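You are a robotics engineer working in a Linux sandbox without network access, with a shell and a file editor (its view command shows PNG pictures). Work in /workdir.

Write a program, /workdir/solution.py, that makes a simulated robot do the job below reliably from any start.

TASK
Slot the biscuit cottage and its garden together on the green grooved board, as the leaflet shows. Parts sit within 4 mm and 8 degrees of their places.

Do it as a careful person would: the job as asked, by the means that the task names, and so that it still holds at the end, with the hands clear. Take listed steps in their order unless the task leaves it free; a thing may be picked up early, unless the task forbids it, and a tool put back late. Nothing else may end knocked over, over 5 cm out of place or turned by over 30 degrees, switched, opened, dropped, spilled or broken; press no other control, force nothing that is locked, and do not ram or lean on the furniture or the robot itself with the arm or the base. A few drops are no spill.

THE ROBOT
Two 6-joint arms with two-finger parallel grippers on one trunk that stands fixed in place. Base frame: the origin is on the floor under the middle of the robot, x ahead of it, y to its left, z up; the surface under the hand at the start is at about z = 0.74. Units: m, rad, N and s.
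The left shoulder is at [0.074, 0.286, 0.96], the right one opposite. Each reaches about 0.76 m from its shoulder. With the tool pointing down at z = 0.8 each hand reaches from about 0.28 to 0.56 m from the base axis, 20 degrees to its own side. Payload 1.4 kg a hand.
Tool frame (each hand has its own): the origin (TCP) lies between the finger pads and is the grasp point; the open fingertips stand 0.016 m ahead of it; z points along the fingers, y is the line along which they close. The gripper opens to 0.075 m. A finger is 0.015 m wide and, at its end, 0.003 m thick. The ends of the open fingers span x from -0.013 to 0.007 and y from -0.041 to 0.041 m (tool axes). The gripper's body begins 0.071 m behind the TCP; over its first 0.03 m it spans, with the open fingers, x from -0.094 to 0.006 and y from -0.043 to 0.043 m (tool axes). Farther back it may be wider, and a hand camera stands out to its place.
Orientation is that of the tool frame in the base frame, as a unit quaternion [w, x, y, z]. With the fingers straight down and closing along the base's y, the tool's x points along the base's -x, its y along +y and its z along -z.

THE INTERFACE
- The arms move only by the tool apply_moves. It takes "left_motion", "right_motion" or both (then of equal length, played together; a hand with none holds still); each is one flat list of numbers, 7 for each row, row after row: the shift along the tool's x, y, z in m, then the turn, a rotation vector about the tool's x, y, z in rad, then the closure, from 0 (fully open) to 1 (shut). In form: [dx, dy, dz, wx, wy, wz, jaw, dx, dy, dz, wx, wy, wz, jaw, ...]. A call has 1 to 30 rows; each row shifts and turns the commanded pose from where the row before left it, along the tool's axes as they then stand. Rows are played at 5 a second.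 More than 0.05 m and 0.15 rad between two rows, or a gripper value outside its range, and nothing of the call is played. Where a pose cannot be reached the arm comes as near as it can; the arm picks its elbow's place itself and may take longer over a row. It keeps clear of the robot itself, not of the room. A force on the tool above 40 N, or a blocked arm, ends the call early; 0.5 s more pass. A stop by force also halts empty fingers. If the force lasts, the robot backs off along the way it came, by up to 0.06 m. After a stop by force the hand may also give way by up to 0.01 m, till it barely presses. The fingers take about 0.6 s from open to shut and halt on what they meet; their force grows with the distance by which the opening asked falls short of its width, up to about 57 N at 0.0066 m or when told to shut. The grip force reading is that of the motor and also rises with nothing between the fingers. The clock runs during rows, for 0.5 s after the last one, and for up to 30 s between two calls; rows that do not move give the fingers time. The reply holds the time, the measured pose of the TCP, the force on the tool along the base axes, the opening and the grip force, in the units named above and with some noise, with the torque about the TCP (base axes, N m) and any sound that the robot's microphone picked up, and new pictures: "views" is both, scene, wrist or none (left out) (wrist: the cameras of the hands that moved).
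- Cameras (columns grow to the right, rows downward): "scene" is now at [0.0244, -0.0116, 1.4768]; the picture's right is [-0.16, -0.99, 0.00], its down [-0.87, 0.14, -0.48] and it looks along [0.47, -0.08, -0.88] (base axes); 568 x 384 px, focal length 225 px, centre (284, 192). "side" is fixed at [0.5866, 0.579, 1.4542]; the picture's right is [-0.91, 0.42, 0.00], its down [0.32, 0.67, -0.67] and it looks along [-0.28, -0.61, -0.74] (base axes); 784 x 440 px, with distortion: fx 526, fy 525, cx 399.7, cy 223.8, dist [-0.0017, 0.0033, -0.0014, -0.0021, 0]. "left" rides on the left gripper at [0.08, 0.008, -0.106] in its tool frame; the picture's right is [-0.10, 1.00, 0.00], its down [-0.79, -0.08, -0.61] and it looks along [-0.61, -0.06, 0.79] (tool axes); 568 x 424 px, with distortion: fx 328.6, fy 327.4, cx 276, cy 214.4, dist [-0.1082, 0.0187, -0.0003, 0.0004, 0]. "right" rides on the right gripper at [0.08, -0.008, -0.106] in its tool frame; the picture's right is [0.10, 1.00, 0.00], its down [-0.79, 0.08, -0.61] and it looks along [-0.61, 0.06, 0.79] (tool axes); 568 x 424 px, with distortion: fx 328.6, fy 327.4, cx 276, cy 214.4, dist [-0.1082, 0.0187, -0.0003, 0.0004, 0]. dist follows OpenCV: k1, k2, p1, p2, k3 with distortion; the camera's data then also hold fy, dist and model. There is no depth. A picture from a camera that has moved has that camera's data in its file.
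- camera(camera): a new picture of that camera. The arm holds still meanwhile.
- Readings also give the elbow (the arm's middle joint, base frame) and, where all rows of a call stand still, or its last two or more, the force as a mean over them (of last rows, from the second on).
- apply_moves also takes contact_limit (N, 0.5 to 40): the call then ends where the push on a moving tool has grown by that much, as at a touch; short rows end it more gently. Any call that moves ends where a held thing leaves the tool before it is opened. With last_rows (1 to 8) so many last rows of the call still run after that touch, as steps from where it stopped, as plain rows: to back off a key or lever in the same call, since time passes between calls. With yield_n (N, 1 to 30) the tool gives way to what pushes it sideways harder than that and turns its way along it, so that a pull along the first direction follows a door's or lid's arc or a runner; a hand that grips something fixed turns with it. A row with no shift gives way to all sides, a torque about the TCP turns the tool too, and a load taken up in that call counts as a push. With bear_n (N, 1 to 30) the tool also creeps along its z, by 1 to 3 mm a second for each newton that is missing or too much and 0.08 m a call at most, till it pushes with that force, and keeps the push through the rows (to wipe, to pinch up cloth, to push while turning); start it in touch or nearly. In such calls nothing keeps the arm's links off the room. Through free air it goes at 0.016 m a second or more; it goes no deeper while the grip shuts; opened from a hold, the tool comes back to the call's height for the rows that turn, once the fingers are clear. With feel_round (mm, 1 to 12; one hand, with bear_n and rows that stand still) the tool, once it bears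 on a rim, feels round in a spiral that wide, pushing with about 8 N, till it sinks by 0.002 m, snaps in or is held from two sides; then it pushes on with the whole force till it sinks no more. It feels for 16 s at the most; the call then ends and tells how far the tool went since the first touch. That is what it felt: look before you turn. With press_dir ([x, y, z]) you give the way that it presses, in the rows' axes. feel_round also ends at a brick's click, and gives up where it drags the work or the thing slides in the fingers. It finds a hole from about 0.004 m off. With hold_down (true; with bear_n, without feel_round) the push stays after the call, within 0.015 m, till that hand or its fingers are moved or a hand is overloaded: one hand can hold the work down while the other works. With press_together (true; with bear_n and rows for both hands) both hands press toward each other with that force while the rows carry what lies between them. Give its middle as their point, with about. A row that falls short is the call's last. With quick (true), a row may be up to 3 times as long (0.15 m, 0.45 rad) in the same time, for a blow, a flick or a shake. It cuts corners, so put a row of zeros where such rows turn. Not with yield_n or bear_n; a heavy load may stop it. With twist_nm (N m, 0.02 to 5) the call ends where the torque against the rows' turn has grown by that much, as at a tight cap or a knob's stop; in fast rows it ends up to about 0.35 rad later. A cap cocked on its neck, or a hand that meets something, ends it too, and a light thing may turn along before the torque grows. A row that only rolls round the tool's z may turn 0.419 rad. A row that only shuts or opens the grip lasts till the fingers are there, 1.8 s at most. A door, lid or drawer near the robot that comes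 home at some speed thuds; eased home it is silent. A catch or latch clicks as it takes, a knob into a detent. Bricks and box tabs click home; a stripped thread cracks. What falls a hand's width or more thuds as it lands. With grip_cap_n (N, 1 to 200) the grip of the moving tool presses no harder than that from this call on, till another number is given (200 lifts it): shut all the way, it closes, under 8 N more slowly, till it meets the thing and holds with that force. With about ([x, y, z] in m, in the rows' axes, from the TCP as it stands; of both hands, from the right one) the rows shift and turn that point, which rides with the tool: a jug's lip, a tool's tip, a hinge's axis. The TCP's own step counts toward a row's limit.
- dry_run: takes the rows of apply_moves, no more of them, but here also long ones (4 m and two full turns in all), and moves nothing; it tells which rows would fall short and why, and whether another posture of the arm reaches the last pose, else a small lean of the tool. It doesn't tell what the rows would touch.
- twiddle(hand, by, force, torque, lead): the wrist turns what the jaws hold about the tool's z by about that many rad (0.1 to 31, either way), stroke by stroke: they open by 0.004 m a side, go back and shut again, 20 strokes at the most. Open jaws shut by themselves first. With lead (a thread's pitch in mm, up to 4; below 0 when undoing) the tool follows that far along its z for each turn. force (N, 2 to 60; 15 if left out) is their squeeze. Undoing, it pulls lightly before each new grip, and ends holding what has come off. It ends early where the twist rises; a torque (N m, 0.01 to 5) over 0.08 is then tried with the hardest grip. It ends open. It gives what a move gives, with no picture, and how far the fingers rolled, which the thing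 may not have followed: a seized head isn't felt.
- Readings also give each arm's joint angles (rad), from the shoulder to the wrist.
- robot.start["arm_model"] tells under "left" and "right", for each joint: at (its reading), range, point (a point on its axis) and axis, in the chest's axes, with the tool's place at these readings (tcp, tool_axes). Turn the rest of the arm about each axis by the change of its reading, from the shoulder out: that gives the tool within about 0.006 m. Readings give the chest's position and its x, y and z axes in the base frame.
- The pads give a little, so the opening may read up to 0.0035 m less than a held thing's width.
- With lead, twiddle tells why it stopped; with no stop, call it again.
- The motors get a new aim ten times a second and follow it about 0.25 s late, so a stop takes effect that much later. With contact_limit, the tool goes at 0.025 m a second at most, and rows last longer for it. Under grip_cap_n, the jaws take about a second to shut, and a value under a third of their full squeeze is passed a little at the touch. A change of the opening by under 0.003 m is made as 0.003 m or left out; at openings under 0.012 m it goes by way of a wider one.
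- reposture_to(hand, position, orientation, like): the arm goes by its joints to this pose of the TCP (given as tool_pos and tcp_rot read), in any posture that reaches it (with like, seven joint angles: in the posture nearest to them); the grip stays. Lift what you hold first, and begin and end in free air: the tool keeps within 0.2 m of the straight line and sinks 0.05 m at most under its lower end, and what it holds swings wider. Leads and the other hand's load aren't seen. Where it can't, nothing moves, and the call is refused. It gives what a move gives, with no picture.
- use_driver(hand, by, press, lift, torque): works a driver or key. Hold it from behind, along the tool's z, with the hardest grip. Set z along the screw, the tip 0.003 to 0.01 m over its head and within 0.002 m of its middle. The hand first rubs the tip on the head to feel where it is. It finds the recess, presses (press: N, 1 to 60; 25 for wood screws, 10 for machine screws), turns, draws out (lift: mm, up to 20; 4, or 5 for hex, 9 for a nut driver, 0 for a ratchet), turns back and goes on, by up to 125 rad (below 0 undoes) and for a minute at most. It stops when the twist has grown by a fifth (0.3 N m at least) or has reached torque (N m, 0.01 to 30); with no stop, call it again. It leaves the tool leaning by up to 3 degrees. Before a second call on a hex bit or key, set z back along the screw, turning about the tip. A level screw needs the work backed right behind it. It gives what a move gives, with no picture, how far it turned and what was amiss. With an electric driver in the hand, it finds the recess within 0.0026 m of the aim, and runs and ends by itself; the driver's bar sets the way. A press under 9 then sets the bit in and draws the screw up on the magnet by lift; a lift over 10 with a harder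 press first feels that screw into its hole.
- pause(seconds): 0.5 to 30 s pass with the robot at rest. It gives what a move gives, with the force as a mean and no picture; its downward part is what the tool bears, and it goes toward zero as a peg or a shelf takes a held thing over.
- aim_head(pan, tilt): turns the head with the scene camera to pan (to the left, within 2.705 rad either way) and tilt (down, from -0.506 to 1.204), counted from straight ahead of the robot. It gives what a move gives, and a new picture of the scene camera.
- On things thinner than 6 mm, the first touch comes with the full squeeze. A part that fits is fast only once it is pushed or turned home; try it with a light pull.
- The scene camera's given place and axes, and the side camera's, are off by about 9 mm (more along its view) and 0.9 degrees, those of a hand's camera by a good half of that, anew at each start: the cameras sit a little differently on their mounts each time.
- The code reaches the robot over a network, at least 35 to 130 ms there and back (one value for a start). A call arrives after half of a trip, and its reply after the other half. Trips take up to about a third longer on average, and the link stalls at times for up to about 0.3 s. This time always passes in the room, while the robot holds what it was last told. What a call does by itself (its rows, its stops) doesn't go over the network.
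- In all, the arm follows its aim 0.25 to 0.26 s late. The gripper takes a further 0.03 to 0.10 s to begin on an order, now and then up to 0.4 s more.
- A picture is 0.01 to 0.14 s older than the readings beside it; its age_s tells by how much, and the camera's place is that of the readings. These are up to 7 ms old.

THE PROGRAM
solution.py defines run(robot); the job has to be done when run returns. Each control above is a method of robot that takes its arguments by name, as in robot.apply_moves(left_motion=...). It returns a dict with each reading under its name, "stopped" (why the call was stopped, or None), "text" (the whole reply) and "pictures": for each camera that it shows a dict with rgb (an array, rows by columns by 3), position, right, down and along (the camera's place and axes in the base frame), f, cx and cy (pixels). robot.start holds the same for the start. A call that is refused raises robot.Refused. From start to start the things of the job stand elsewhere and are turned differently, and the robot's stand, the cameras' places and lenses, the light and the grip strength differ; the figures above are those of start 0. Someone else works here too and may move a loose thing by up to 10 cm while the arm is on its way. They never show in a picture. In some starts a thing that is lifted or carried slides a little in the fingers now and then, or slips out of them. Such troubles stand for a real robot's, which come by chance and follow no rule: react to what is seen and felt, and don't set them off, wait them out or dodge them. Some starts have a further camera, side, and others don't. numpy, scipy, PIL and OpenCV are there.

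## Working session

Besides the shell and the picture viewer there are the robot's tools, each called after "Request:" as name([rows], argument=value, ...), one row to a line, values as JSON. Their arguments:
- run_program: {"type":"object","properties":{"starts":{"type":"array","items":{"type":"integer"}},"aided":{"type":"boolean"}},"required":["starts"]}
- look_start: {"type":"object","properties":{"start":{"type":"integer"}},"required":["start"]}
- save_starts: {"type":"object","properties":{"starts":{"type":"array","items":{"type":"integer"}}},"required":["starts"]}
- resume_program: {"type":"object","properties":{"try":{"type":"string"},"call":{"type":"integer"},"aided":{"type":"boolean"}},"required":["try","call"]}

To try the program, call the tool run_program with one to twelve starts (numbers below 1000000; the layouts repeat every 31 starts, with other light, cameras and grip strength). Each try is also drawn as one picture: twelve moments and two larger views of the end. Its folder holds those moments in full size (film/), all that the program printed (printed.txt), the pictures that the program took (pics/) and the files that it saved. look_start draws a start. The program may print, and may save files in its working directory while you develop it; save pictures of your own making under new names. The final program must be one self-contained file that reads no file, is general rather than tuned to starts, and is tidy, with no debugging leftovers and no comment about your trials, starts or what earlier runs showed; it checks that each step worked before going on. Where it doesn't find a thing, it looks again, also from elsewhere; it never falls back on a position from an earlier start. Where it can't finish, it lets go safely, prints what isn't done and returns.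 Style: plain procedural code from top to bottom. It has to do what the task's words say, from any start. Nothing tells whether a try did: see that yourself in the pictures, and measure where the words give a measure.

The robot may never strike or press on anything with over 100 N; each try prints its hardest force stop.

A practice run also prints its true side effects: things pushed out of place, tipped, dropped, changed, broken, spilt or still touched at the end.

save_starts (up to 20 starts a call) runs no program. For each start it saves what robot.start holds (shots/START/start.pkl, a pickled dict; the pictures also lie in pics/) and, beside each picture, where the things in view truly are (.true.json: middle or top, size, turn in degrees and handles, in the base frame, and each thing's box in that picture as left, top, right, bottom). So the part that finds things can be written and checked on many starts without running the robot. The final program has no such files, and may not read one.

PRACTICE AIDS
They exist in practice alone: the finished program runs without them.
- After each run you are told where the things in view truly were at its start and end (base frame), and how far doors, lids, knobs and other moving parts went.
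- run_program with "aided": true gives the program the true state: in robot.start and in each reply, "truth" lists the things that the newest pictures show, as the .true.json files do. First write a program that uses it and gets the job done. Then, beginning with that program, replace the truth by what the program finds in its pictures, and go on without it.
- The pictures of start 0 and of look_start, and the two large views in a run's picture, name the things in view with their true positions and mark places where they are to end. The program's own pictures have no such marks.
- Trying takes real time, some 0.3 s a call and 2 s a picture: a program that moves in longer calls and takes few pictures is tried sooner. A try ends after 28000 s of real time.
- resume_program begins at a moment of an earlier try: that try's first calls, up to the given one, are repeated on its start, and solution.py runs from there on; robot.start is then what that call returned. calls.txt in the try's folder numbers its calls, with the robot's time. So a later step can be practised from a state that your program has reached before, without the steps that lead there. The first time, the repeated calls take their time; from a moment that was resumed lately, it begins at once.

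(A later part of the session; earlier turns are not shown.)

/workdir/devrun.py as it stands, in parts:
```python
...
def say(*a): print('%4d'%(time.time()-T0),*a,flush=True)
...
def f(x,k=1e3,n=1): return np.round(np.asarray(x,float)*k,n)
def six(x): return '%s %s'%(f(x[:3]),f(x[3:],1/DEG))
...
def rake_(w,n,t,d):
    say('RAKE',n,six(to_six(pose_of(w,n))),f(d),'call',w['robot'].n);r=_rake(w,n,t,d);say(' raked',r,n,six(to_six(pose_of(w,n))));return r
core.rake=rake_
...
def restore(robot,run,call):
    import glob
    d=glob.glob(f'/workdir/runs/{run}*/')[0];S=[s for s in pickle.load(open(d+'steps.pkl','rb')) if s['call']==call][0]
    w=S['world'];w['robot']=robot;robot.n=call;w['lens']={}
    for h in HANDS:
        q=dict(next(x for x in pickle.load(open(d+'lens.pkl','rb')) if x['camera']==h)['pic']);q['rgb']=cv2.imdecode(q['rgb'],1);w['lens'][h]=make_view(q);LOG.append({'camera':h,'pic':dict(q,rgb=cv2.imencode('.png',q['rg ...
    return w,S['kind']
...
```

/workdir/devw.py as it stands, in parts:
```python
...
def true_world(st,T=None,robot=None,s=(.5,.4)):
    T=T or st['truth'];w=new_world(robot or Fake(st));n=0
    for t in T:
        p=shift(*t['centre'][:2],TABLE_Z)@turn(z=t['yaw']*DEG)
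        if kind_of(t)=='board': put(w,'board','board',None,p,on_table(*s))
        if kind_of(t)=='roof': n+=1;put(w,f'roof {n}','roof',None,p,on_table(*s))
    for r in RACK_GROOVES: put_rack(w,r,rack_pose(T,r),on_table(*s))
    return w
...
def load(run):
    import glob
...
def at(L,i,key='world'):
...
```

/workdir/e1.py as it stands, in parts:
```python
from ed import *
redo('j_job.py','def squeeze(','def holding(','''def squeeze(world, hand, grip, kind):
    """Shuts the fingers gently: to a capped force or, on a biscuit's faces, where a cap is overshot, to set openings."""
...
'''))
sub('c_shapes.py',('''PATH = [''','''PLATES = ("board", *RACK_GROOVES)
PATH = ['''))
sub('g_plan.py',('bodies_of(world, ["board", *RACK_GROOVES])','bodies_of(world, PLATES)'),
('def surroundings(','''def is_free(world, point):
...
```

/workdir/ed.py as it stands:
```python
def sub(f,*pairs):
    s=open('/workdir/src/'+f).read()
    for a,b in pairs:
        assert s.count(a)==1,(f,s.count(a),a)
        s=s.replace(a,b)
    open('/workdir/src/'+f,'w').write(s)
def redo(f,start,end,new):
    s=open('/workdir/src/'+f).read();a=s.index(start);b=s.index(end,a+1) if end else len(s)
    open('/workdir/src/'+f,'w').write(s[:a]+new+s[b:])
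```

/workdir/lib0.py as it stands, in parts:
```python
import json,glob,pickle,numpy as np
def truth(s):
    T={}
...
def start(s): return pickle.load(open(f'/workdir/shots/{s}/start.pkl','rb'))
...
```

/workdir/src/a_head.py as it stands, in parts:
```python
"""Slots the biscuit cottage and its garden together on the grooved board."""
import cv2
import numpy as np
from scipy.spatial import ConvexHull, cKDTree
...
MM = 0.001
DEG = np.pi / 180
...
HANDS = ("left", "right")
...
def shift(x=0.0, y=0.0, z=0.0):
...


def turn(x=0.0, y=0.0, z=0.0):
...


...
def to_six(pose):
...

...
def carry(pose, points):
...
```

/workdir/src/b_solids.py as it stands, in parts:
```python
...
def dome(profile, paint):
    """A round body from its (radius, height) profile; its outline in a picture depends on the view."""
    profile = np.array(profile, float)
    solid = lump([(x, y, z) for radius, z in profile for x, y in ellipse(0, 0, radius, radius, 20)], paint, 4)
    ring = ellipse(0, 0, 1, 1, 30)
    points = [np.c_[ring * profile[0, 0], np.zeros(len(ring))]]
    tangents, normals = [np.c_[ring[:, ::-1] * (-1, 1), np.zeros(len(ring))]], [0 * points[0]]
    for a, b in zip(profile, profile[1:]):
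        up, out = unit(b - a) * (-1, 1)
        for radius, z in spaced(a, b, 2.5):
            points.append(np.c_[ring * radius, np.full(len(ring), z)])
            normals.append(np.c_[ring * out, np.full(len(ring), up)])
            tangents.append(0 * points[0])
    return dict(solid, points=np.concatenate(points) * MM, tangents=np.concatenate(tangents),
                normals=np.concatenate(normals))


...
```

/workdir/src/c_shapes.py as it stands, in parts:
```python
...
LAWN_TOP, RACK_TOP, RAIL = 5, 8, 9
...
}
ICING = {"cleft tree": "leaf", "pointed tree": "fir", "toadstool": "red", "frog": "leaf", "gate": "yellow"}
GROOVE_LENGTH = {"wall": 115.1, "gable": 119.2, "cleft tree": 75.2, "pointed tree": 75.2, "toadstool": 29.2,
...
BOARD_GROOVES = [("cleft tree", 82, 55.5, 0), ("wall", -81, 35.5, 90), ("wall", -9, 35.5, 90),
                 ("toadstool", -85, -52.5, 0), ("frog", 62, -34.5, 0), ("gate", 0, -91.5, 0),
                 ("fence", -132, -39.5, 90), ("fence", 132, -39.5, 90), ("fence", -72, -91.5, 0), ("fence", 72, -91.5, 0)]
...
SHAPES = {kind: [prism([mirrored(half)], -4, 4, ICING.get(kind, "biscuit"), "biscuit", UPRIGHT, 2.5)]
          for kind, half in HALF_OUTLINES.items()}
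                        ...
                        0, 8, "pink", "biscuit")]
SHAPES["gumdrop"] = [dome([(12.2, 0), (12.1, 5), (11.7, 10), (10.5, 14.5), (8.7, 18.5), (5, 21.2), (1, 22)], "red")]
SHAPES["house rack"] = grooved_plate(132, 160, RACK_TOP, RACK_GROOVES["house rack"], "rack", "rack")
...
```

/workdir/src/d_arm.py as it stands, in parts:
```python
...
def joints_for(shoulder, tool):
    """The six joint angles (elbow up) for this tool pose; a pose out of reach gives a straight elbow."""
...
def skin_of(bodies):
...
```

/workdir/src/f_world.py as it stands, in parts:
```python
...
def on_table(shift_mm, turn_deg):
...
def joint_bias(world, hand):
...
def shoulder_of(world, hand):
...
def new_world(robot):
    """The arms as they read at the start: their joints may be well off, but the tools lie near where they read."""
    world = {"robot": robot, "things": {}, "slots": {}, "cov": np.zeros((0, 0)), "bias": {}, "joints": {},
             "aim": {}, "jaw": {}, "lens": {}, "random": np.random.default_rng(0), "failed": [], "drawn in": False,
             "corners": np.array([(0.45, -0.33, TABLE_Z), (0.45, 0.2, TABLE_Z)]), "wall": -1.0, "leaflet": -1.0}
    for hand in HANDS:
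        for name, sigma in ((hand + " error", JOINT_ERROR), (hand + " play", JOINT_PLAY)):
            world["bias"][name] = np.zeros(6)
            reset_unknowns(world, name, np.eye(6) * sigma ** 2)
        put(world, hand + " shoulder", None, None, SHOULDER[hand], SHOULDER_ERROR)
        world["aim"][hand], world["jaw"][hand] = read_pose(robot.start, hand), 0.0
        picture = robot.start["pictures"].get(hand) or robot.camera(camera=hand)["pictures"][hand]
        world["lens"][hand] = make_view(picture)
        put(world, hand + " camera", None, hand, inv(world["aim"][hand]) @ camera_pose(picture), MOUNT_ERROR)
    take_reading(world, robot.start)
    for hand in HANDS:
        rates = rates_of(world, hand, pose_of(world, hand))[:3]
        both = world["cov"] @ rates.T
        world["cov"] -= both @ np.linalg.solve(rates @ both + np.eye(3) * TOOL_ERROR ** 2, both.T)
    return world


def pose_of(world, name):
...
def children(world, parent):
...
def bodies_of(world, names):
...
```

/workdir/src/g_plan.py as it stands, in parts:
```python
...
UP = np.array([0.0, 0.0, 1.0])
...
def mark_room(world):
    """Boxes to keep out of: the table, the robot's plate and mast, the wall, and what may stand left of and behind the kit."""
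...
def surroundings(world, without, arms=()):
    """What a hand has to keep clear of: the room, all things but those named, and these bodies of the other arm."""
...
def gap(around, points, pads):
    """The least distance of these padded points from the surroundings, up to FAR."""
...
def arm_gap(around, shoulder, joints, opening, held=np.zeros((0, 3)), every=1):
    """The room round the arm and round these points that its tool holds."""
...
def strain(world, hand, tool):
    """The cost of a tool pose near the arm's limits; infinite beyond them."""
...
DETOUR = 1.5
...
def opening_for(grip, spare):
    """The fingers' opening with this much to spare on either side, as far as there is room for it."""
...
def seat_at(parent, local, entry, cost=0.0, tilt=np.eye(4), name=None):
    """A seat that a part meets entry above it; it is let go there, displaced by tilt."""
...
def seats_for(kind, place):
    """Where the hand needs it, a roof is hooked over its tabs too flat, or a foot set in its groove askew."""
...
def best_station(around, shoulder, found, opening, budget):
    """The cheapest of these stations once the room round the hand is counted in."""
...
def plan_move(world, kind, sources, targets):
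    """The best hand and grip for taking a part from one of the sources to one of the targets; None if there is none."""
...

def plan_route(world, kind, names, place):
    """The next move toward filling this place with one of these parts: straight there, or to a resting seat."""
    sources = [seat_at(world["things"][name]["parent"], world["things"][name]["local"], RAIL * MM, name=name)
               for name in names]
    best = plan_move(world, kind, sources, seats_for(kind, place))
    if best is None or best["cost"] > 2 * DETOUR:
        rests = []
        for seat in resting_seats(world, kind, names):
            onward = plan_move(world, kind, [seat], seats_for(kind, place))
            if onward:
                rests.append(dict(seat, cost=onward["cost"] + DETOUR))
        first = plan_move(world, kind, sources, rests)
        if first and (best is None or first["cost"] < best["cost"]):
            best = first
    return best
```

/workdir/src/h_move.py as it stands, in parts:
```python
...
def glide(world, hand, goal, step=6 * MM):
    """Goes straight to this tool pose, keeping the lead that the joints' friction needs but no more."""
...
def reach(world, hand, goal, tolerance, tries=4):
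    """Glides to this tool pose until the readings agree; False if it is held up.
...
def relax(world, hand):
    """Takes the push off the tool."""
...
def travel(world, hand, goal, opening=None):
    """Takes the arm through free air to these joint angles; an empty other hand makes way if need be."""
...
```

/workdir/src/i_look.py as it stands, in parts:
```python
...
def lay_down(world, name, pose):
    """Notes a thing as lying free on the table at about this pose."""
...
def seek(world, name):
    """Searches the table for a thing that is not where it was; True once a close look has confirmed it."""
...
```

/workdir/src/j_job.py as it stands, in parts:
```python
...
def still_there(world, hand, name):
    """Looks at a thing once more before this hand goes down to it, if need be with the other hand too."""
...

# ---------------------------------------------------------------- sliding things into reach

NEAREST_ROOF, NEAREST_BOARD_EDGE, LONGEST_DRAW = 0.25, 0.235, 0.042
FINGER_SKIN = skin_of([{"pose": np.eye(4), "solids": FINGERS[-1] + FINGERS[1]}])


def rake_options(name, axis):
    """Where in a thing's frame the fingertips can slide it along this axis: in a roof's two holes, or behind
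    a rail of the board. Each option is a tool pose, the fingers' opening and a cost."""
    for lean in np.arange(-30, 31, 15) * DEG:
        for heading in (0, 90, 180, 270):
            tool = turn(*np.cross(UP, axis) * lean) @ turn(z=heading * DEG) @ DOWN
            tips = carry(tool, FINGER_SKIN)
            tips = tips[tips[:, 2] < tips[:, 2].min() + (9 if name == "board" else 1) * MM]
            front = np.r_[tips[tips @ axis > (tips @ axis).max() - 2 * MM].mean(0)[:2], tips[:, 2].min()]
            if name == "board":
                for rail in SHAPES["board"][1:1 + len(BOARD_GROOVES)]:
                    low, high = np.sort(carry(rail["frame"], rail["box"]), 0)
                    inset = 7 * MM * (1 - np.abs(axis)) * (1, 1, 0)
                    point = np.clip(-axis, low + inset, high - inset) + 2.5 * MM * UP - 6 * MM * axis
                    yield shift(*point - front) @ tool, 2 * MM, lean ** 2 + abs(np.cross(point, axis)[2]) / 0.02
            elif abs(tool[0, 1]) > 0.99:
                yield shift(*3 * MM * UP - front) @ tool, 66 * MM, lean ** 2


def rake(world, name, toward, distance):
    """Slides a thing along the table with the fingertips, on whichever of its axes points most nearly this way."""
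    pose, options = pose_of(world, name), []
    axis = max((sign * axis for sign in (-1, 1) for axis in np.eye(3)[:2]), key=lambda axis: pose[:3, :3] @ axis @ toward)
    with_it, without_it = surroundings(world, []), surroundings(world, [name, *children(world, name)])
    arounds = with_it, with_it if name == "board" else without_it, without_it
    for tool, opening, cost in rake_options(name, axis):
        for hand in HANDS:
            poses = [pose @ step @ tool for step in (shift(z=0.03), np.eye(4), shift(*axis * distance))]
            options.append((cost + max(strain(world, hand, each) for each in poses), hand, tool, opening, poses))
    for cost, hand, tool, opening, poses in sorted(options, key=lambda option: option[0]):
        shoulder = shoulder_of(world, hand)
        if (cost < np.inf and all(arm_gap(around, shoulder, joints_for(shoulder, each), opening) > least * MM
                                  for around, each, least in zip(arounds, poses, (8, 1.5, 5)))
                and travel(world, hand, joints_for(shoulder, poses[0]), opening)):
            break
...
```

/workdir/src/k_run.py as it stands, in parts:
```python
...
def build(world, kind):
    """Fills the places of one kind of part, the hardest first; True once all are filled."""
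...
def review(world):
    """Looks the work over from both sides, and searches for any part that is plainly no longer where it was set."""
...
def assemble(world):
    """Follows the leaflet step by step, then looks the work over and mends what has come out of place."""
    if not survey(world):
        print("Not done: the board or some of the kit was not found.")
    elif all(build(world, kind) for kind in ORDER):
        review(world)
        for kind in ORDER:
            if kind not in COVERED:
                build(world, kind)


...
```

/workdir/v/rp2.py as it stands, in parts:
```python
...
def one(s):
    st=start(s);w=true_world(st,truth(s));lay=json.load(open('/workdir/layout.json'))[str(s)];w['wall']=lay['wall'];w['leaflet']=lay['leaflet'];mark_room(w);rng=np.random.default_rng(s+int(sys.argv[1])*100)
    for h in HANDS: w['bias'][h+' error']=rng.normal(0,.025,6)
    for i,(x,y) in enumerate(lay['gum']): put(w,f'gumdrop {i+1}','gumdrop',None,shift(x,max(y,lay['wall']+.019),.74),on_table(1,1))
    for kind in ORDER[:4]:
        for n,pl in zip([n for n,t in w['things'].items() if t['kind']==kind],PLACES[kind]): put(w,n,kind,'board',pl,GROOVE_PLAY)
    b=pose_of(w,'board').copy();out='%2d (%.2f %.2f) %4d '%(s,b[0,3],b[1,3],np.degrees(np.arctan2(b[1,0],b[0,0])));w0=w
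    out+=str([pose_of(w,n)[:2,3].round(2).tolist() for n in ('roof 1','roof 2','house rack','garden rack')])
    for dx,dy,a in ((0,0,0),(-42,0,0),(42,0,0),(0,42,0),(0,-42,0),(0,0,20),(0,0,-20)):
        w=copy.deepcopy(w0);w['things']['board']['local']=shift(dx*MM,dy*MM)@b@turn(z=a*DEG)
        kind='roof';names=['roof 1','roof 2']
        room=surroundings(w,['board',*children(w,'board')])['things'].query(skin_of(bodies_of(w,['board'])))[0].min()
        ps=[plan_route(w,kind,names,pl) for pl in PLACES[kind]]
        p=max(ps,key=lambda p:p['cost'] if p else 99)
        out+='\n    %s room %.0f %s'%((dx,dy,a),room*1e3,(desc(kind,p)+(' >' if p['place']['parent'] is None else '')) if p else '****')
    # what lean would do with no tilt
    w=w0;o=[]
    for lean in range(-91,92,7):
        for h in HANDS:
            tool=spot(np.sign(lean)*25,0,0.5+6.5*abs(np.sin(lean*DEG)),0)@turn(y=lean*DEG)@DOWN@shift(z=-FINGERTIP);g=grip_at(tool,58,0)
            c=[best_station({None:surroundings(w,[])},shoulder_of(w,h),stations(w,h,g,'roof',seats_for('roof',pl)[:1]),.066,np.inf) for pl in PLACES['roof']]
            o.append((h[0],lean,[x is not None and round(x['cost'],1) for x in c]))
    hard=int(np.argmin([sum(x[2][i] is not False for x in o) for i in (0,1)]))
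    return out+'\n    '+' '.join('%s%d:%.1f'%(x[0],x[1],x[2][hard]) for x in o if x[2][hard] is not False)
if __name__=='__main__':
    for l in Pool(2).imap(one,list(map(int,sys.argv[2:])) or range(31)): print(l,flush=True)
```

```bash
cd /workdir; export OMP_NUM_THREADS=1; python - <<'E'
from devw import *
import glob,json
lay=json.load(open('layout.json'))
for r in ['030_start21','030_start39','030_start56','030_start9','035_start42','035_start43','035_start49','035_start52','035_start53','035_start57','035_start59','035_start60']:
    S=pickle.load(open(glob.glob(f'/workdir/runs/{r}*/steps.pkl')[0],'rb'));w=S[0]['world'];s=int(r.split('start')[1])%31
    g=pose_of(w,'garden rack');sk=skin_of(bodies_of(w,['garden rack']))
    print(r,s,'wall',round(w['wall'],3),[(pose_of(w,f'gumdrop {i}')[:2,3].round(3).tolist(),'rack %.0f'%(cKDTree(sk[:,:2]).query(pose_of(w,f'gumdrop {i}')[:2,3])[0]*1e3)) for i in (1,2)],'rack',g[:2,3].round(3),round(np.degrees(np.arctan2(g[1,0],g[0,0]))))
print({k:v['gum'] for k,v in lay.items()})
E
```

```text
030_start21 21 wall -0.471 [([0.202, 0.003], 'rack 253'), ([0.4, 0.0], 'rack 252')] rack [ 0.349 -0.342] -92
030_start39 8 wall -0.536 [([0.333, -0.436], 'rack 121'), ([0.314, -0.28], 'rack 147')] rack [ 0.564 -0.395] -92
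030_start56 25 wall -0.481 [([0.345, -0.426], 'rack 88'), ([0.508, -0.452], 'rack 46')] rack [ 0.532 -0.313] -85
030_start9 9 wall -0.454 [([0.349, -0.215], 'rack 49'), ([0.32, -0.335], 'rack 83')] rack [ 0.511 -0.313] -77
035_start42 11 wall -0.488 [([0.476, -0.463], 'rack 42'), ([0.321, -0.331], 'rack 64')] rack [ 0.493 -0.33 ] -89
035_start43 12 wall -0.492 [([0.566, -0.478], 'rack 84'), ([0.275, -0.299], 'rack 55')] rack [ 0.44  -0.313] -85
035_start49 18 wall -0.446 [([0.337, -0.34], 'rack 120'), ([0.387, -0.247], 'rack 78')] rack [ 0.569 -0.305] -94
035_start52 21 wall -0.493 [([0.393, -0.472], 'rack 43'), ([0.203, 0.004], 'rack 249')] rack [ 0.352 -0.336] -92
035_start53 22 wall -0.455 [([0.32, -0.423], 'rack 33'), ([0.193, -0.373], 'rack 93')] rack [ 0.395 -0.299] -90
035_start57 26 wall -0.449 [([0.467, -0.435], 'rack 36'), ([0.249, -0.251], 'rack 115')] rack [ 0.472 -0.308] -90
035_start59 28 wall -0.551 [([0.608, -0.5], 'rack 80'), ([0.26, -0.36], 'rack 51')] rack [ 0.42  -0.391] -88
035_start60 29 wall -0.442 [([0.347, -0.258], 'rack 70'), ([0.752, -0.252], 'rack 119')] rack [ 0.526 -0.27 ] -88
{'0': [[0.261, -0.213], [0.223, -0.357]], '1': [[0.317, -0.169], [0.26, -0.306]], '2': [[0.49, -0.4], [0.251, -0.137]], '3': [[0.459, -0.406], [0.24, -0.315]], '4': [[0.34, -0.135], [0.32, -0.277]], '5': [[0.541, -0.139], [0.27, -0.14]], '6': [[0.59, -0.2], [0.308, -0.373]], '7': [[0.359, -0.272], [0.3, 0.055]], '8': [[0.35, -0.435], [0.323, -0.288]], '9': [[0.353, -0.204], [0.325, -0.322]], '10': [[0.299, 0.059], [0.677, -0.388]], '11': [[0.326, -0.342], [0.47, -0.475]], '12': [[0.283, -0.297], [0.58, -0.477]], '13': [[0.348, -0.447], [0.297, -0.041]], '14': [[0.3, -0.38], [0.285, -0.235]], '15': [[0.254, -0.402], [0.242, -0.307]], '16': [[0.324, -0.381], [0.309, -0.072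]], '17': [[0.385, -0.37], [0.369, -0.195]], '18': [[0.394, -0.244], [0.346, -0.334]], '19': [[0.252, -0.315], [0.248, -0.228]], '20': [[0.305, -0.237], [0.488, -0.454]], '21': [[0.378, -0.481], [0.201, -0.001]], '22': [[0.346, -0.404], [0.224, -0.357]], '23': [[0.286, -0.056], [0.265, -0.232]], '24': [[0.337, -0.385], [0.29, -0.231]], '25': [[0.334, -0.405], [0.53, -0.462]], '26': [[0.47, -0.422], [0.255, -0.242]], '27': [[0.335, -0.445], [0.303, -0.395]], '28': [[0.62, -0.51], [0.26, -0.355]], '29': [[0.765, -0.265], [0.359, -0.258]], '30': [[0.388, -0.328], [0.373, -0.457]]}
```

View /workdir/runs/035_start57/film.png

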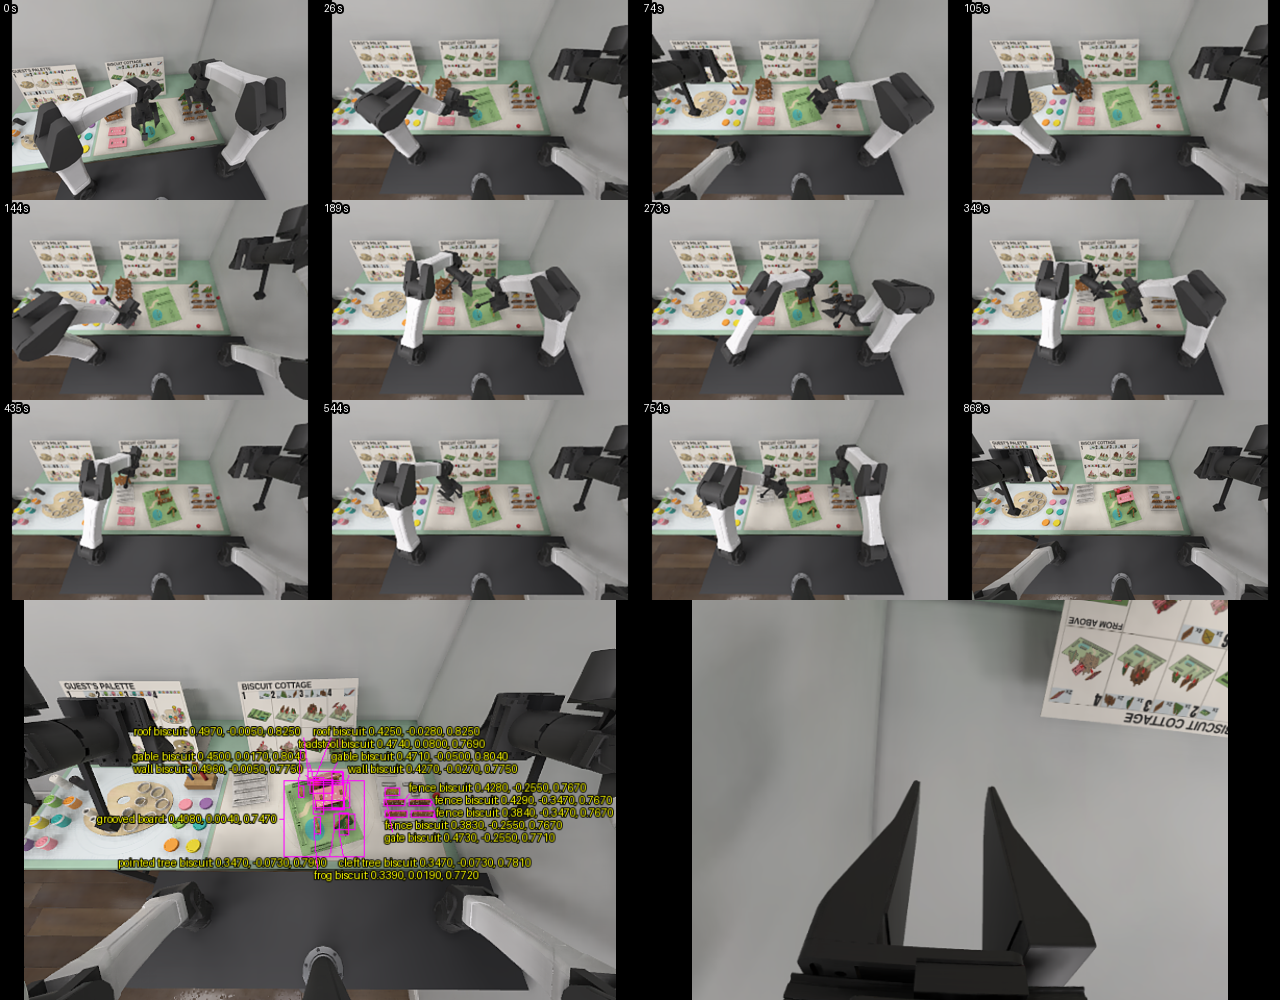

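```bash
cd /workdir; export OMP_NUM_THREADS=1; grep -h "TAKE gum" runs/035_start{42,52,53,57,59,60}/dev.txt | sed 's/  */ /g' | uniq | cut -c1-120; cat > v/gw.py <<'E'
import sys;sys.path.insert(0,'/workdir')
from devw import *
import glob,copy,time
def gum_world(r,k=0):
    S=pickle.load(open(glob.glob(f'/workdir/runs/{r}*/steps.pkl')[0],'rb'));w=copy.deepcopy(S[0]['world'])
    for kind in ORDER[:7]:
        for n,pl in zip([n for n,t in w['things'].items() if t['kind']==kind],PLACES[kind]): put(w,n,kind,'board',pl,GROOVE_PLAY)
    for h in HANDS: w['joints'][h]=PARK[h]-joint_bias(w,h)
    return w
def gdesc(w,p):
    if not p: return '****'
    T=p['grip']['tool'];sh=shoulder_of(w,p['hand']);n=p['pick']['name']
    room=min(arm_gap(surroundings(w,[n]),sh,joints_for(sh,t_),opening_for(p['grip'],.008)) for t_ in p['pick']['tools'])
    return '%s l%.0f a%.0f r%.1f c%.1f'%(p['hand'][0],np.degrees(np.arctan2(T[2,0],-T[2,2])),p['grip']['askew']/DEG,room*1e3,p['cost'])
if __name__=='__main__':
    w=gum_world('035_start57')
    for x in (.467,.445,.42,.39,.36,.33):
        o=[]
        for d in (14,20,26,32):
            w['things']['gumdrop 1']['local']=shift(x,w['wall']+d*MM,.74);t=time.time()
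            o.append(gdesc(w,plan_route(w,'gumdrop',['gumdrop 1'],PLACES['gumdrop'][0]))+' %ds'%(time.time()-t))
        print(x,' | '.join(o),flush=True)
E
python v/gw.py
```

```text
 819 TAKE gumdrop 2 right edge-35 at [-6. 0. 18.] tilt 0 cost 0.3 to board [-45. 70.] call 360
 892 TAKE gumdrop 1 right edge+7 at [ 1. 3. 21.] tilt 0 cost 2.9 to None [ 260. -200.] call 381
 932 TAKE gumdrop 1 left edge-21 at [-3. 0. 18.] tilt 0 cost 0.1 to board [-45. 1.] call 397
 888 TAKE gumdrop 2 left edge+7 at [ 1. 0. 18.] tilt 0 cost 0.0 to board [-45. 1.] call 364
 899 TAKE gumdrop 2 right edge+7 at [ 1. 0. 18.] tilt 0 cost 0.0 to board [-45. 1.] call 366
1041 TAKE gumdrop 1 right edge+28 at [ 5. 2. 19.] tilt 0 cost 3.8 to None [380. 120.] call 408
1089 TAKE gumdrop 1 left edge-14 at [-2. 0. 18.] tilt 0 cost 0.1 to board [-45. 70.] call 427
1112 TAKE gumdrop 2 right edge+21 at [ 4. -3. 21.] tilt 0 cost 2.9 to None [260. 240.] call 457
1172 TAKE gumdrop 2 left edge+7 at [ 1. 0. 18.] tilt 0 cost 0.0 to board [-45. 70.] call 474
1305 TAKE gumdrop 1 right edge-21 at [-4. 3. 21.] tilt 0 cost 3.6 to None [260. 160.] call 512
1327 TAKE gumdrop 1 right edge-21 at [-4. 3. 21.] tilt 0 cost 4.6 to None [260. 160.] call 513
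1339 TAKE gumdrop 1 right edge-21 at [-4. 3. 21.] tilt 0 cost 5.6 to None [260. 160.] call 513
1351 TAKE gumdrop 1 right edge-21 at [-4. 3. 21.] tilt 0 cost 6.6 to None [260. 160.] call 513
1363 TAKE gumdrop 1 right edge-21 at [-4. 3. 21.] tilt 0 cost 7.6 to None [260. 160.] call 513
1375 TAKE gumdrop 1 right edge-21 at [-4. 3. 21.] tilt 0 cost 8.6 to None [260. 160.] call 513
 974 TAKE gumdrop 2 right edge+7 at [ 1. 0. 18.] tilt 0 cost 0.0 to board [-45. 1.] call 382
 834 TAKE gumdrop 2 right edge+0 at [-0. 0. 18.] tilt 0 cost 0.0 to board [-45. 1.] call 355
 894 TAKE gumdrop 1 right edge-42 at [-7. 0. 17.] tilt 0 cost 0.6 to board [-45. 70.] call 380
 812 TAKE gumdrop 1 left edge-42 at [-7. 0. 17.] tilt 0 cost 0.4 to board [-45. 70.] call 364
 835 TAKE gumdrop 1 right edge-42 at [-7. 0. 17.] tilt 0 cost 0.4 to board [-45. 70.] call 371
0.467 **** 13s | r l14 a-17 r2.7 c3.9 14s | r l-14 a-17 r3.6 c3.6 15s | **** 16s
0.445 **** 13s | r l21 a-17 r2.8 c3.9 13s | r l-0 a-17 r3.1 c3.7 13s | **** 14s
0.42 **** 13s | r l-35 a-17 r1.5 c4.7 13s | **** 14s | **** 15s
0.39 **** 13s | **** 13s | **** 13s | **** 14s
0.36 **** 12s | r l-42 a-17 r3.6 c3.9 11s | r l-42 a-17 r5.2 c3.5 11s | r l-42 a-17 r1.5 c4.9 12s
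0.33 r l35 a9 r3.3 c3.0 10s | r l35 a0 r2.4 c1.5 0s | r l35 a0 r8.4 c0.3 0s | r l35 a0 r9.6 c0.3 0s
```

```bash
cd /workdir; export OMP_NUM_THREADS=1; grep -h "gumdrop 1" runs/035_start57/dev.txt | head -5 | cut -c1-120; grep -h "gumdrop 2" runs/035_start60/dev.txt | head -4 | cut -c1-120; python - <<'E'
from devw import *
import re
ims=[]
for r,n in (('035_start57','gumdrop 1'),('035_start60','gumdrop 2')):
    L=load(r);i=[int(m) for m in re.findall(r'pic (\d+) (?:right|left) +'+n,open(f'runs/{r}/dev.txt').read())][0]
    w,v=at(L,i);ims.append(v['rgb'].astype('u1')[...,::-1])
cv2.imwrite('v/o.png',np.hstack(ims))
E
```

```text
  39    sight gumdrop 1 [(0.9, 468.0, -437.0), (0.86, 252.0, -254.0)]
  39    pic 0 scene gumdrop 1 None rel 0.0 own [0. 0. 0.] [0. 0. 0.] 
 145    pic 17 right gumdrop 1 0.99 rel 3.6 own [-1.9  2.3  0. ] [ 0.   0.  -2.8] 
 154    gumdrop 1 [ 466.6 -434.8  740. ] [ 0.   0.  -2.8]
1061   worst ((np.float64(397.8724284924657), np.float64(0.07034984296608761)), 'gumdrop 1')
  43    sight gumdrop 2 [(0.93, 753.0, -251.0), (0.37, 201.0, 356.0)]
  43    pic 0 scene gumdrop 2 None rel 0.0 own [0. 0. 0.] [0. 0. 0.] 
 134    pic 16 right gumdrop 2 0.98 rel 4.9 own [-0.5 -1.2  0. ] [0.  0.  0.1] 
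 134    gumdrop 2 [ 752.5 -252.2  740. ] [0.  0.  0.1]
```

View /workdir/v/o.png

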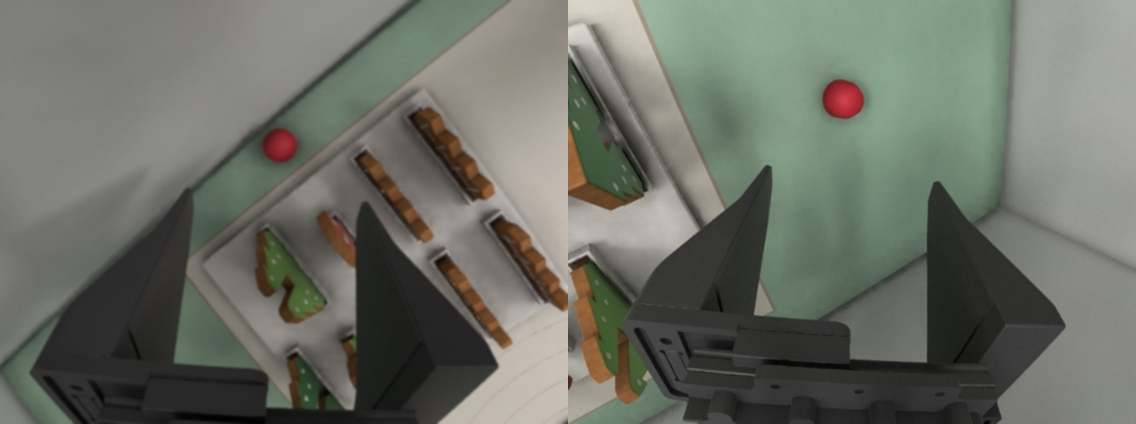

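```bash
cd /workdir; cp -r src src_v4; python - <<'E'
from ed import *
redo('j_job.py','# ---------------------------------------------------------------- sliding things into reach',None,'''# ---------------------------------------------------------------- sliding things into reach

RAKE_OPENING = {"board": 2 * MM, "roof": 66 * MM, "gumdrop": 10 * MM}
RAKE_SLACK = {"board": 6 * MM, "roof": 3 * MM, "gumdrop": 6 * MM}
SLIDE_LENGTHS = {"board": (0.04, 0.08), "roof": (0.05, 0.08), "gumdrop": (0.04, 0.07, 0.11, 0.15, 0.2)}
NEAREST_EDGE, MOST_DRAWN = 0.19, 0.045


def rake_options(kind, axis):
    """Where in a thing's frame the fingertips can slide it along this axis: behind a rail of the board, in a
    roof's two holes, or as a fork behind a gumdrop. Each option is a tool pose and its cost."""
    fingers = skin_of([{"pose": shift(y=side * RAKE_OPENING[kind] / 2), "solids": FINGERS[side]} for side in (-1, 1)])
    across, wide = np.cross(UP, axis), kind == "gumdrop"
    for lean, tilt, heading in product(np.arange(-60, 61, 10) if wide else np.arange(-30, 31, 15),
                                       np.arange(-50, 51, 10) if wide else [0], (0, 90, 180, 270)):
        tool = (turn(*across * lean * DEG) @ turn(*axis * tilt * DEG)
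                @ turn(z=np.arctan2(axis[1], axis[0]) + heading * DEG) @ DOWN)
        cost, tips = (lean ** 2 + tilt ** 2) * DEG ** 2, carry(tool, fingers)
        floor = tips[np.argmin(tips[:, 2])]
        if floor @ tool[:3, 2] < FINGERTIP - 2 * MM:
            continue
        tips = tips[tips[:, 2] < floor[2] + {"board": 9, "roof": 1, "gumdrop": 15}[kind] * MM]
        ahead = tips @ axis + wide * np.interp((tips[:, 2] - floor[2]) / MM + 4, *GUMDROP.T[::-1]) * MM
        front = axis * ahead.max() + across * (tips[ahead > ahead.max() - 2 * MM] @ across).mean() + UP * floor[2]
        if kind == "board":
            for rail in SHAPES["board"][1:1 + len(BOARD_GROOVES)]:
                low, high = np.sort(carry(rail["frame"], rail["box"]), 0)
                point = np.clip(-axis, low + 7 * MM * np.abs(across), high - 7 * MM * np.abs(across))
                yield shift(*point + 2.5 * MM * UP - RAKE_SLACK[kind] * axis - front) @ tool, cost + abs(point @ across) / 0.02
        elif kind == "gumdrop":
            yield shift(*4 * MM * UP - RAKE_SLACK[kind] * axis - front) @ tool, cost + heading % 180 / 200
        elif abs(tool[0, 1]) > 0.99:
            yield shift(*3 * MM * UP - front) @ tool, cost


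def plan_rake(world, name, axis, distance):
    """Each hand and tool pose, in the thing's frame, with the room to slide it so far along this axis; best first."""
    kind, pose, options = world["things"][name]["kind"], pose_of(world, name), []
    with_it, without_it = surroundings(world, []), surroundings(world, [name, *children(world, name)])
    steps = [(shift(z=0.03), with_it, 5 * MM), (np.eye(4), without_it if kind == "roof" else with_it, 1.5 * MM)] + [
        (shift(*axis * far), without_it, 3 * MM) for far in np.arange(distance + RAKE_SLACK[kind], 0, -0.02)]
    for (tool, cost), hand in product(rake_options(kind, axis), HANDS):
        options.append((cost + max(strain(world, hand, pose @ step @ tool) for step, _, _ in steps[:3]), hand, tool))
    for cost, hand, tool in sorted(options, key=lambda option: option[0]):
        shoulder = shoulder_of(world, hand)
        if cost < np.inf and all(arm_gap(around, shoulder, joints_for(shoulder, pose @ step @ tool), RAKE_OPENING[kind]) > least
                                 for step, around, least in steps):
            yield hand, tool


def rake(world, name, axis, distance):
    """Slides a thing along one of its own axes with the fingertips and looks where it went; False if no hand gets there."""
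    kind, planned = world["things"][name]["kind"], pose_of(world, name)
    for hand, tool in islice(plan_rake(world, name, axis, distance), 4):
        if travel(world, hand, joints_for(shoulder_of(world, hand), planned @ shift(z=0.03) @ tool), RAKE_OPENING[kind]):
            break
    else:
        return False
    if not still_there(world, hand, name):
        return seek(world, name)
    pose, moved = pose_of(world, name), 0.0
    way = pose[:3, :3] @ axis
    if (np.linalg.norm((pose - planned)[:3, 3]) < 8 * MM and reach(world, hand, pose @ shift(z=0.014) @ tool, 1.5 * MM)
            and reach(world, hand, pose @ tool, 1.2 * MM, 2)):
        for far in np.linspace(0, distance + RAKE_SLACK[kind], int(distance / 0.025) + 3)[1:]:
            if not glide(world, hand, shift(*way * far) @ pose @ tool, 4 * MM) or far - moved > 0.05:
                break
            moved = (pose_of(world, hand) - pose @ tool)[:3, 3] @ way
    relax(world, hand)
    moved = way * max(moved - RAKE_SLACK[kind], 0)
    world["drawn"] += moved * (name == "board")
    lay_down(world, name, shift(*moved) @ pose)
    reach(world, hand, shift(*0.03 * UP - 3 * MM * way) @ pose_of(world, hand), 5 * MM, 2)
    return still_there(world, hand, name) or seek(world, name)


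def free_slides(world, name):
    """The straight slides of a thing that bump into nothing, as axis and distance; those that end most in the open first."""
    kind, pose, group = world["things"][name]["kind"], pose_of(world, name), [name, *children(world, name)]
    skin, around, slides = skin_of(bodies_of(world, group))[::5], surroundings(world, group), []
    least = min(gap(around, skin, np.zeros(len(skin))) - MM, 4 * MM)
    for angle in np.arange(0, 360, 10 if kind == "gumdrop" else 90) * DEG:
        axis = np.array([np.cos(angle), np.sin(angle), 0])
        for distance in SLIDE_LENGTHS[kind]:
            track = np.concatenate([skin + pose[:3, :3] @ axis * far for far in np.arange(distance, 0, -0.01)])
            if track[:, 0].min() < NEAREST_EDGE or gap(around, track, np.zeros(len(track))) < least:
                break
            end = pose[:3, 3] + pose[:3, :3] @ axis * distance
            crowding = max(0.07 - around["things"].query(end)[0], 0) + max(0.07 - end[1] + world["wall"], 0)
            slides.append((crowding + abs(end[0] - 0.35) / 4 + distance / 6, axis, distance))
    return [slide[1:] for slide in sorted(slides, key=lambda slide: slide[0])]


def hardship(world, kind, ends):
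    """The cost of the best move between these two lists of seats, up to a limit."""
    plan = plan_move(world, kind, *ends)
    return min(plan["cost"], 10) if plan else 10


def ease_reach(world, kind, names, place):
    """Slides a loose part that is hard to pick up, or else the board, to where the hands do better; False if nothing helps."""
    targets = seats_for(kind, place)
    loose = [name for name in names if kind in RAKE_OPENING and world["things"][name]["parent"] is None]
    stuck = loose and hardship(world, kind, [seats_of(world, names)] * 2) > DETOUR
    for name in loose if stuck else ["board"]:
        thing, options = world["things"][name], []
        home = thing["local"]
        for axis, distance in [(UP, 0.0)] + free_slides(world, name):
            if distance and next(plan_rake(world, name, axis, distance), None) is None:
                continue
            thing["local"], sources = home @ shift(*axis * distance), seats_of(world, [name] if stuck else names)
            cost = min(hardship(world, kind, (sources, targets)),
                       hardship(world, kind, [sources if stuck else targets] * 2) + 2 * DETOUR)
            thing["local"] = home
            too_far = not stuck and np.linalg.norm(world["drawn"] + home[:3, :3] @ axis * distance) > MOST_DRAWN
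            options.append((cost + (0.4 + 0.8 * too_far if distance else 0), axis, distance))
            if len(options) == 9 or stuck and cost < 1:
                break
        for cost, axis, distance in sorted(options[1:], key=lambda option: option[0]):
            if cost < options[0][0] and rake(world, name, axis, distance):
                return True
    return False


def return_board(world):
    """Slides the board back to within a few centimetres of where it was."""
    for _ in range(3):
        drawn = world["drawn"] @ pose_of(world, "board")[:3, :3]
        axis = -np.sign(drawn) * (np.abs(drawn) == np.abs(drawn).max())
        if np.linalg.norm(drawn) <= MOST_DRAWN or not rake(world, "board", axis, np.linalg.norm(drawn) - 0.025):
            break


''')
sub('a_head.py',("import cv2\n","from itertools import islice, product\n\nimport cv2\n"))
sub('c_shapes.py',('''SHAPES["gumdrop"] = [dome([(12.2, 0), (12.1, 5), (11.7, 10), (10.5, 14.5), (8.7, 18.5), (5, 21.2), (1, 22)], "red")]''','''SHAPES["gumdrop"] = [dome(GUMDROP, "red")]'''),
 ('ICING = {','''GUMDROP = np.array([(12.2, 0), (12.1, 5), (11.7, 10), (10.5, 14.5), (8.7, 18.5), (5, 21.2), (1, 22)])
ICING = {'''))
sub('b_solids.py',("    profile = np.array(profile, float)\n",""))
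sub('f_world.py',('"drawn in": False','"drawn": np.zeros(3)'))
sub('g_plan.py',('''def plan_route(world, kind, names, place):''','''def seats_of(world, names):
    return [seat_at(world["things"][name]["parent"], world["things"][name]["local"], RAIL * MM, name=name) for name in names]


def plan_route(world, kind, names, place):'''),
('''    sources = [seat_at(world["things"][name]["parent"], world["things"][name]["local"], RAIL * MM, name=name)
               for name in names]
''','''    sources = seats_of(world, names)
'''))
E
sed -n '/^def build/,/^def review/p' src/k_run.py
```

```text
def build(world, kind):
    """Fills the places of one kind of part, the hardest first; True once all are filled."""
    world["failed"] = []
    for _ in range(2 * len(PLACES[kind]) + 5):
        places, names = open_work(world, kind)
        if not places or any(children(world, hand) for hand in HANDS) or any(missing(world, name) for name in ["board", *names]):
            break
        plans = [plan for plan in (plan_route(world, kind, names, place) for place in places) if plan]
        plan = max(plans, key=lambda plan: plan["cost"], default=None)
        if (plan is None or plan["cost"] > 2 * DETOUR) and ease_reach(world, names):
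            continue
        if plan is None:
            break
        if not (take(world, plan) and deliver(world, plan)):
            world["failed"].append(plan)
    return not open_work(world, kind)[0]


def review(world):
```

```bash
cd /workdir; python - <<'E'
from ed import *
sub('k_run.py',('''    for _ in range(2 * len(PLACES[kind]) + 5):''','''    for _ in range(2 * len(PLACES[kind]) + 7):'''),
('''        plans = [plan for plan in (plan_route(world, kind, names, place) for place in places) if plan]
        plan = max(plans, key=lambda plan: plan["cost"], default=None)
        if (plan is None or plan["cost"] > 2 * DETOUR) and ease_reach(world, names):
            continue
''','''        plans = [plan_route(world, kind, names, place) for place in places]
        costs = [plan["cost"] if plan else np.inf for plan in plans]
        if max(costs) > AWKWARD and ease_reach(world, kind, names, places[np.argmax(costs)]):
            continue
        plan = max(filter(None, plans), key=lambda plan: plan["cost"], default=None)
'''),
('''    elif all(build(world, kind) for kind in ORDER):
        review(world)
''','''    elif all(build(world, kind) for kind in ORDER):
        return_board(world)
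        review(world)
'''))
sub('j_job.py',("NEAREST_EDGE, MOST_DRAWN = 0.19, 0.045","NEAREST_EDGE, MOST_DRAWN, AWKWARD = 0.19, 0.045, 2.5"))
s=open('devrun.py').read()
s=s.replace("""say('RAKE',n,six(to_six(pose_of(w,n))),f(d),'call',w['robot'].n)""","""say('RAKE',n,six(to_six(pose_of(w,n))),'way',f(pose_of(w,n)[:2,:3]@t,1,2),f(d),'call',w['robot'].n)""")
s=s.replace("w=S['world'];w['robot']=robot;","w=S['world'];w.setdefault('drawn',np.zeros(3));w['robot']=robot;")
open('devrun.py','w').write(s)
E
cat > plantest.py <<'E'
"""kinematic plan test: plantest.py SEED [layouts or run names]; rakes are simulated"""
from devw import *
import time,sys,json,core,glob,copy
from multiprocessing import Pool
def desc(kind,p):
    T=p['grip']['tool'];lean=np.degrees(np.arctan2(T[2,0],-T[2,2]))
    t=to_six(p['place']['tilt'])[3]/DEG
    return '%s%s%s%+03d%s%s %.1f'%(kind[:2],p['hand'][0].upper(),'f' if p['grip']['width']<.012 else 'e',round(lean),'t%d'%-round(t) if abs(t)>1 else '','a%d'%round(p['grip']['askew']/DEG) if p['grip']['askew'] else '',p['cost'])
OUT=[]
def rake(w,n,axis,d):
    r=next(plan_rake(w,n,axis,d),None)
    if r is None: return False
    P=pose_of(w,n);way=P[:3,:3]@axis;z=(P@r[1])[:3,2]
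    OUT.append('RAKE %s %s %.0fmm@%.0f z%.0f'%(n[:2],r[0][0],d*1e3,np.degrees(np.arctan2(way[1],way[0])),np.degrees(np.arccos(-z[2]))))
    w['things'][n]['local']=shift(*way*d)@P;w['drawn']+=way*d*(n=='board');return True
def take(w,p):
    k=w['things'][p['pick']['name']]['kind'];direct=any(p['place']['local'] is q for q in PLACES[k])
    if p['cost']>2.2 or not direct or abs(p['place']['tilt'][2,1])>.05: OUT.append(desc(k,p)+('' if direct else '>'))
    put(w,p['pick']['name'],k,p['place']['parent'],p['place']['local'],GROOVE_PLAY);return True
core.rake=rake;core.take=take;core.deliver=lambda w,p:True
def world_of(s,seed):
    if '_' in s:
        w=copy.deepcopy(pickle.load(open(glob.glob(f'/workdir/runs/{s}*/steps.pkl')[0],'rb'))[0]['world']);w['drawn']=np.zeros(3);return w
    s=int(s);st=start(s);w=true_world(st,truth(s));lay=json.load(open('/workdir/layout.json'))[str(s)];w['wall']=lay['wall'];w['leaflet']=lay['leaflet'];mark_room(w);rng=np.random.default_rng(s+seed*100)
    for h in HANDS: w['bias'][h+' error']=rng.normal(0,.025,6)
    for i,(x,y) in enumerate(lay['gum']): put(w,f'gumdrop {i+1}','gumdrop',None,shift(x,max(y,lay['wall']+.014),.74),on_table(1,1))
    return w
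def one(s):
    w=world_of(s,int(sys.argv[1]));OUT.clear();t0=time.time();b=pose_of(w,'board').copy()
    for kind in ORDER:
        if not build(w,kind): OUT.append(kind+' ******')
    return_board(w)
    return '%s %.2f %4d '%(s,b[0,3],np.degrees(np.arctan2(b[1,0],b[0,0])))+'|'.join(OUT)+' %ds'%(time.time()-t0)
if __name__=='__main__':
    for l in Pool(2).imap(one,sys.argv[2:] or list(map(str,range(31)))): print(l,flush=True)
E
export OMP_NUM_THREADS=1; time python plantest.py 1 035_start57 035_start53 035_start60 035_start43 035_start49 035_start52 035_start42 030_start56 035_start59 0
```

```text
multiprocessing.pool.RemoteTraceback: 
"""
Traceback (most recent call last):
  File "/workdir/plantest.py", line 31, in one
    if not build(w,kind): OUT.append(kind+' ******')
           ~~~~~^^^^^^^^
  File "/workdir/src/k_run.py", line 24, in build
    if max(costs) > AWKWARD and ease_reach(world, kind, names, places[np.argmax(costs)]):
                                ~~~~~~~~~~^^^^^^^^^^^^^^^^^^^^^^^^^^^^^^^^^^^^^^^^^^^^^^
  File "/workdir/src/j_job.py", line 349, in ease_reach
    stuck = loose and hardship(world, kind, [seats_of(world, names)] * 2) > DETOUR
                      ~~~~~~~~^^^^^^^^^^^^^^^^^^^^^^^^^^^^^^^^^^^^^^^^^^^
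  File "/workdir/src/j_job.py", line 341, in hardship
    plan = plan_move(world, kind, *ends)
  File "/workdir/src/g_plan.py", line 201, in plan_move
    place = pick and best_station({None: around[pick["name"]]}, shoulder, places, opening_for(grip, 4 * MM),
                     ~~~~~~~~~~~~^^^^^^^^^^^^^^^^^^^^^^^^^^^^^^^^^^^^^^^^^^^^^^^^^^^^^^^^^^^^^^^^^^^^^^^^^^^
  File "/workdir/src/g_plan.py", line 174, in best_station
    room = min(arm_gap(around[station["name"]], shoulder, joints_for(shoulder, tool), opening)
  File "/workdir/src/g_plan.py", line 174, in <genexpr>
    room = min(arm_gap(around[station["name"]], shoulder, joints_for(shoulder, tool), opening)
                       ~~~~~~^^^^^^^^^^^^^^^^^
KeyError: 'roof 1'
"""

The above exception was the direct cause of the following exception:

Traceback (most recent call last):
  File "/workdir/plantest.py", line 35, in <module>
    for l in Pool(2).imap(one,sys.argv[2:] or list(map(str,range(31)))): print(l,flush=True)
             ~~~~~~~~~~~~^^^^^^^^^^^^^^^^^^^^^^^^^^^^^^^^^^^^^^^^^^^^^^
KeyError: 'roof 1'

real	0m2.019s
user	0m3.289s
sys	0m0.070s
```

```bash
cd /workdir; python - <<'E'
from ed import *
sub('g_plan.py',('''        place = pick and best_station({None: around[pick["name"]]}, shoulder, places, opening_for(grip, 4 * MM),
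                                      budget - pick["cost"])''','''        place = pick and best_station({**around, None: around[pick["name"]]}, shoulder, places,
                                      opening_for(grip, 4 * MM), budget - pick["cost"])'''))
E
export OMP_NUM_THREADS=1; time python plantest.py 1 035_start57 035_start53 035_start60 035_start43 035_start49 035_start52 035_start42 030_start56 035_start59 0
```

```text
035_start57 0.41 -162 RAKE bo l 40mm@-163 z0|gumdrop ******|feRe+00 2.0>|RAKE bo l 80mm@-73 z15|RAKE bo r 64mm@107 z15 112s
035_start53 0.39  -88 roof ******|guRe+21a17 2.9>|guRe-21a-17 3.5> 152s
035_start60 0.49  -88 gumdrop ****** 28s
035_start43 0.36 -168 roLe+00 3.3>|guRe+35a-17 5.0> 52s
035_start49 0.51    3 RAKE bo l 80mm@-176 z15|roLe-42t9 2.2|RAKE bo r 80mm@-176 z30 64s
035_start52 0.39  -93 roof ******|guRe+21a-17 3.4> 115s
035_start42 0.50  -95 RAKE bo r 40mm@175 z0|guRe+07a-17 2.9> 43s
030_start56 0.43  179 RAKE bo l 80mm@180 z0|roRe-42t5 1.7|guRe+07a-17 2.8>|RAKE bo r 55mm@-0 z15 37s
035_start59 0.34  -94 roof ****** 17s
0 0.32   93 RAKE bo l 40mm@93 z0|roLe-28t9 2.1|roof ****** 21s
real	5m31.127s
user	10m40.655s
sys	0m0.234s
```

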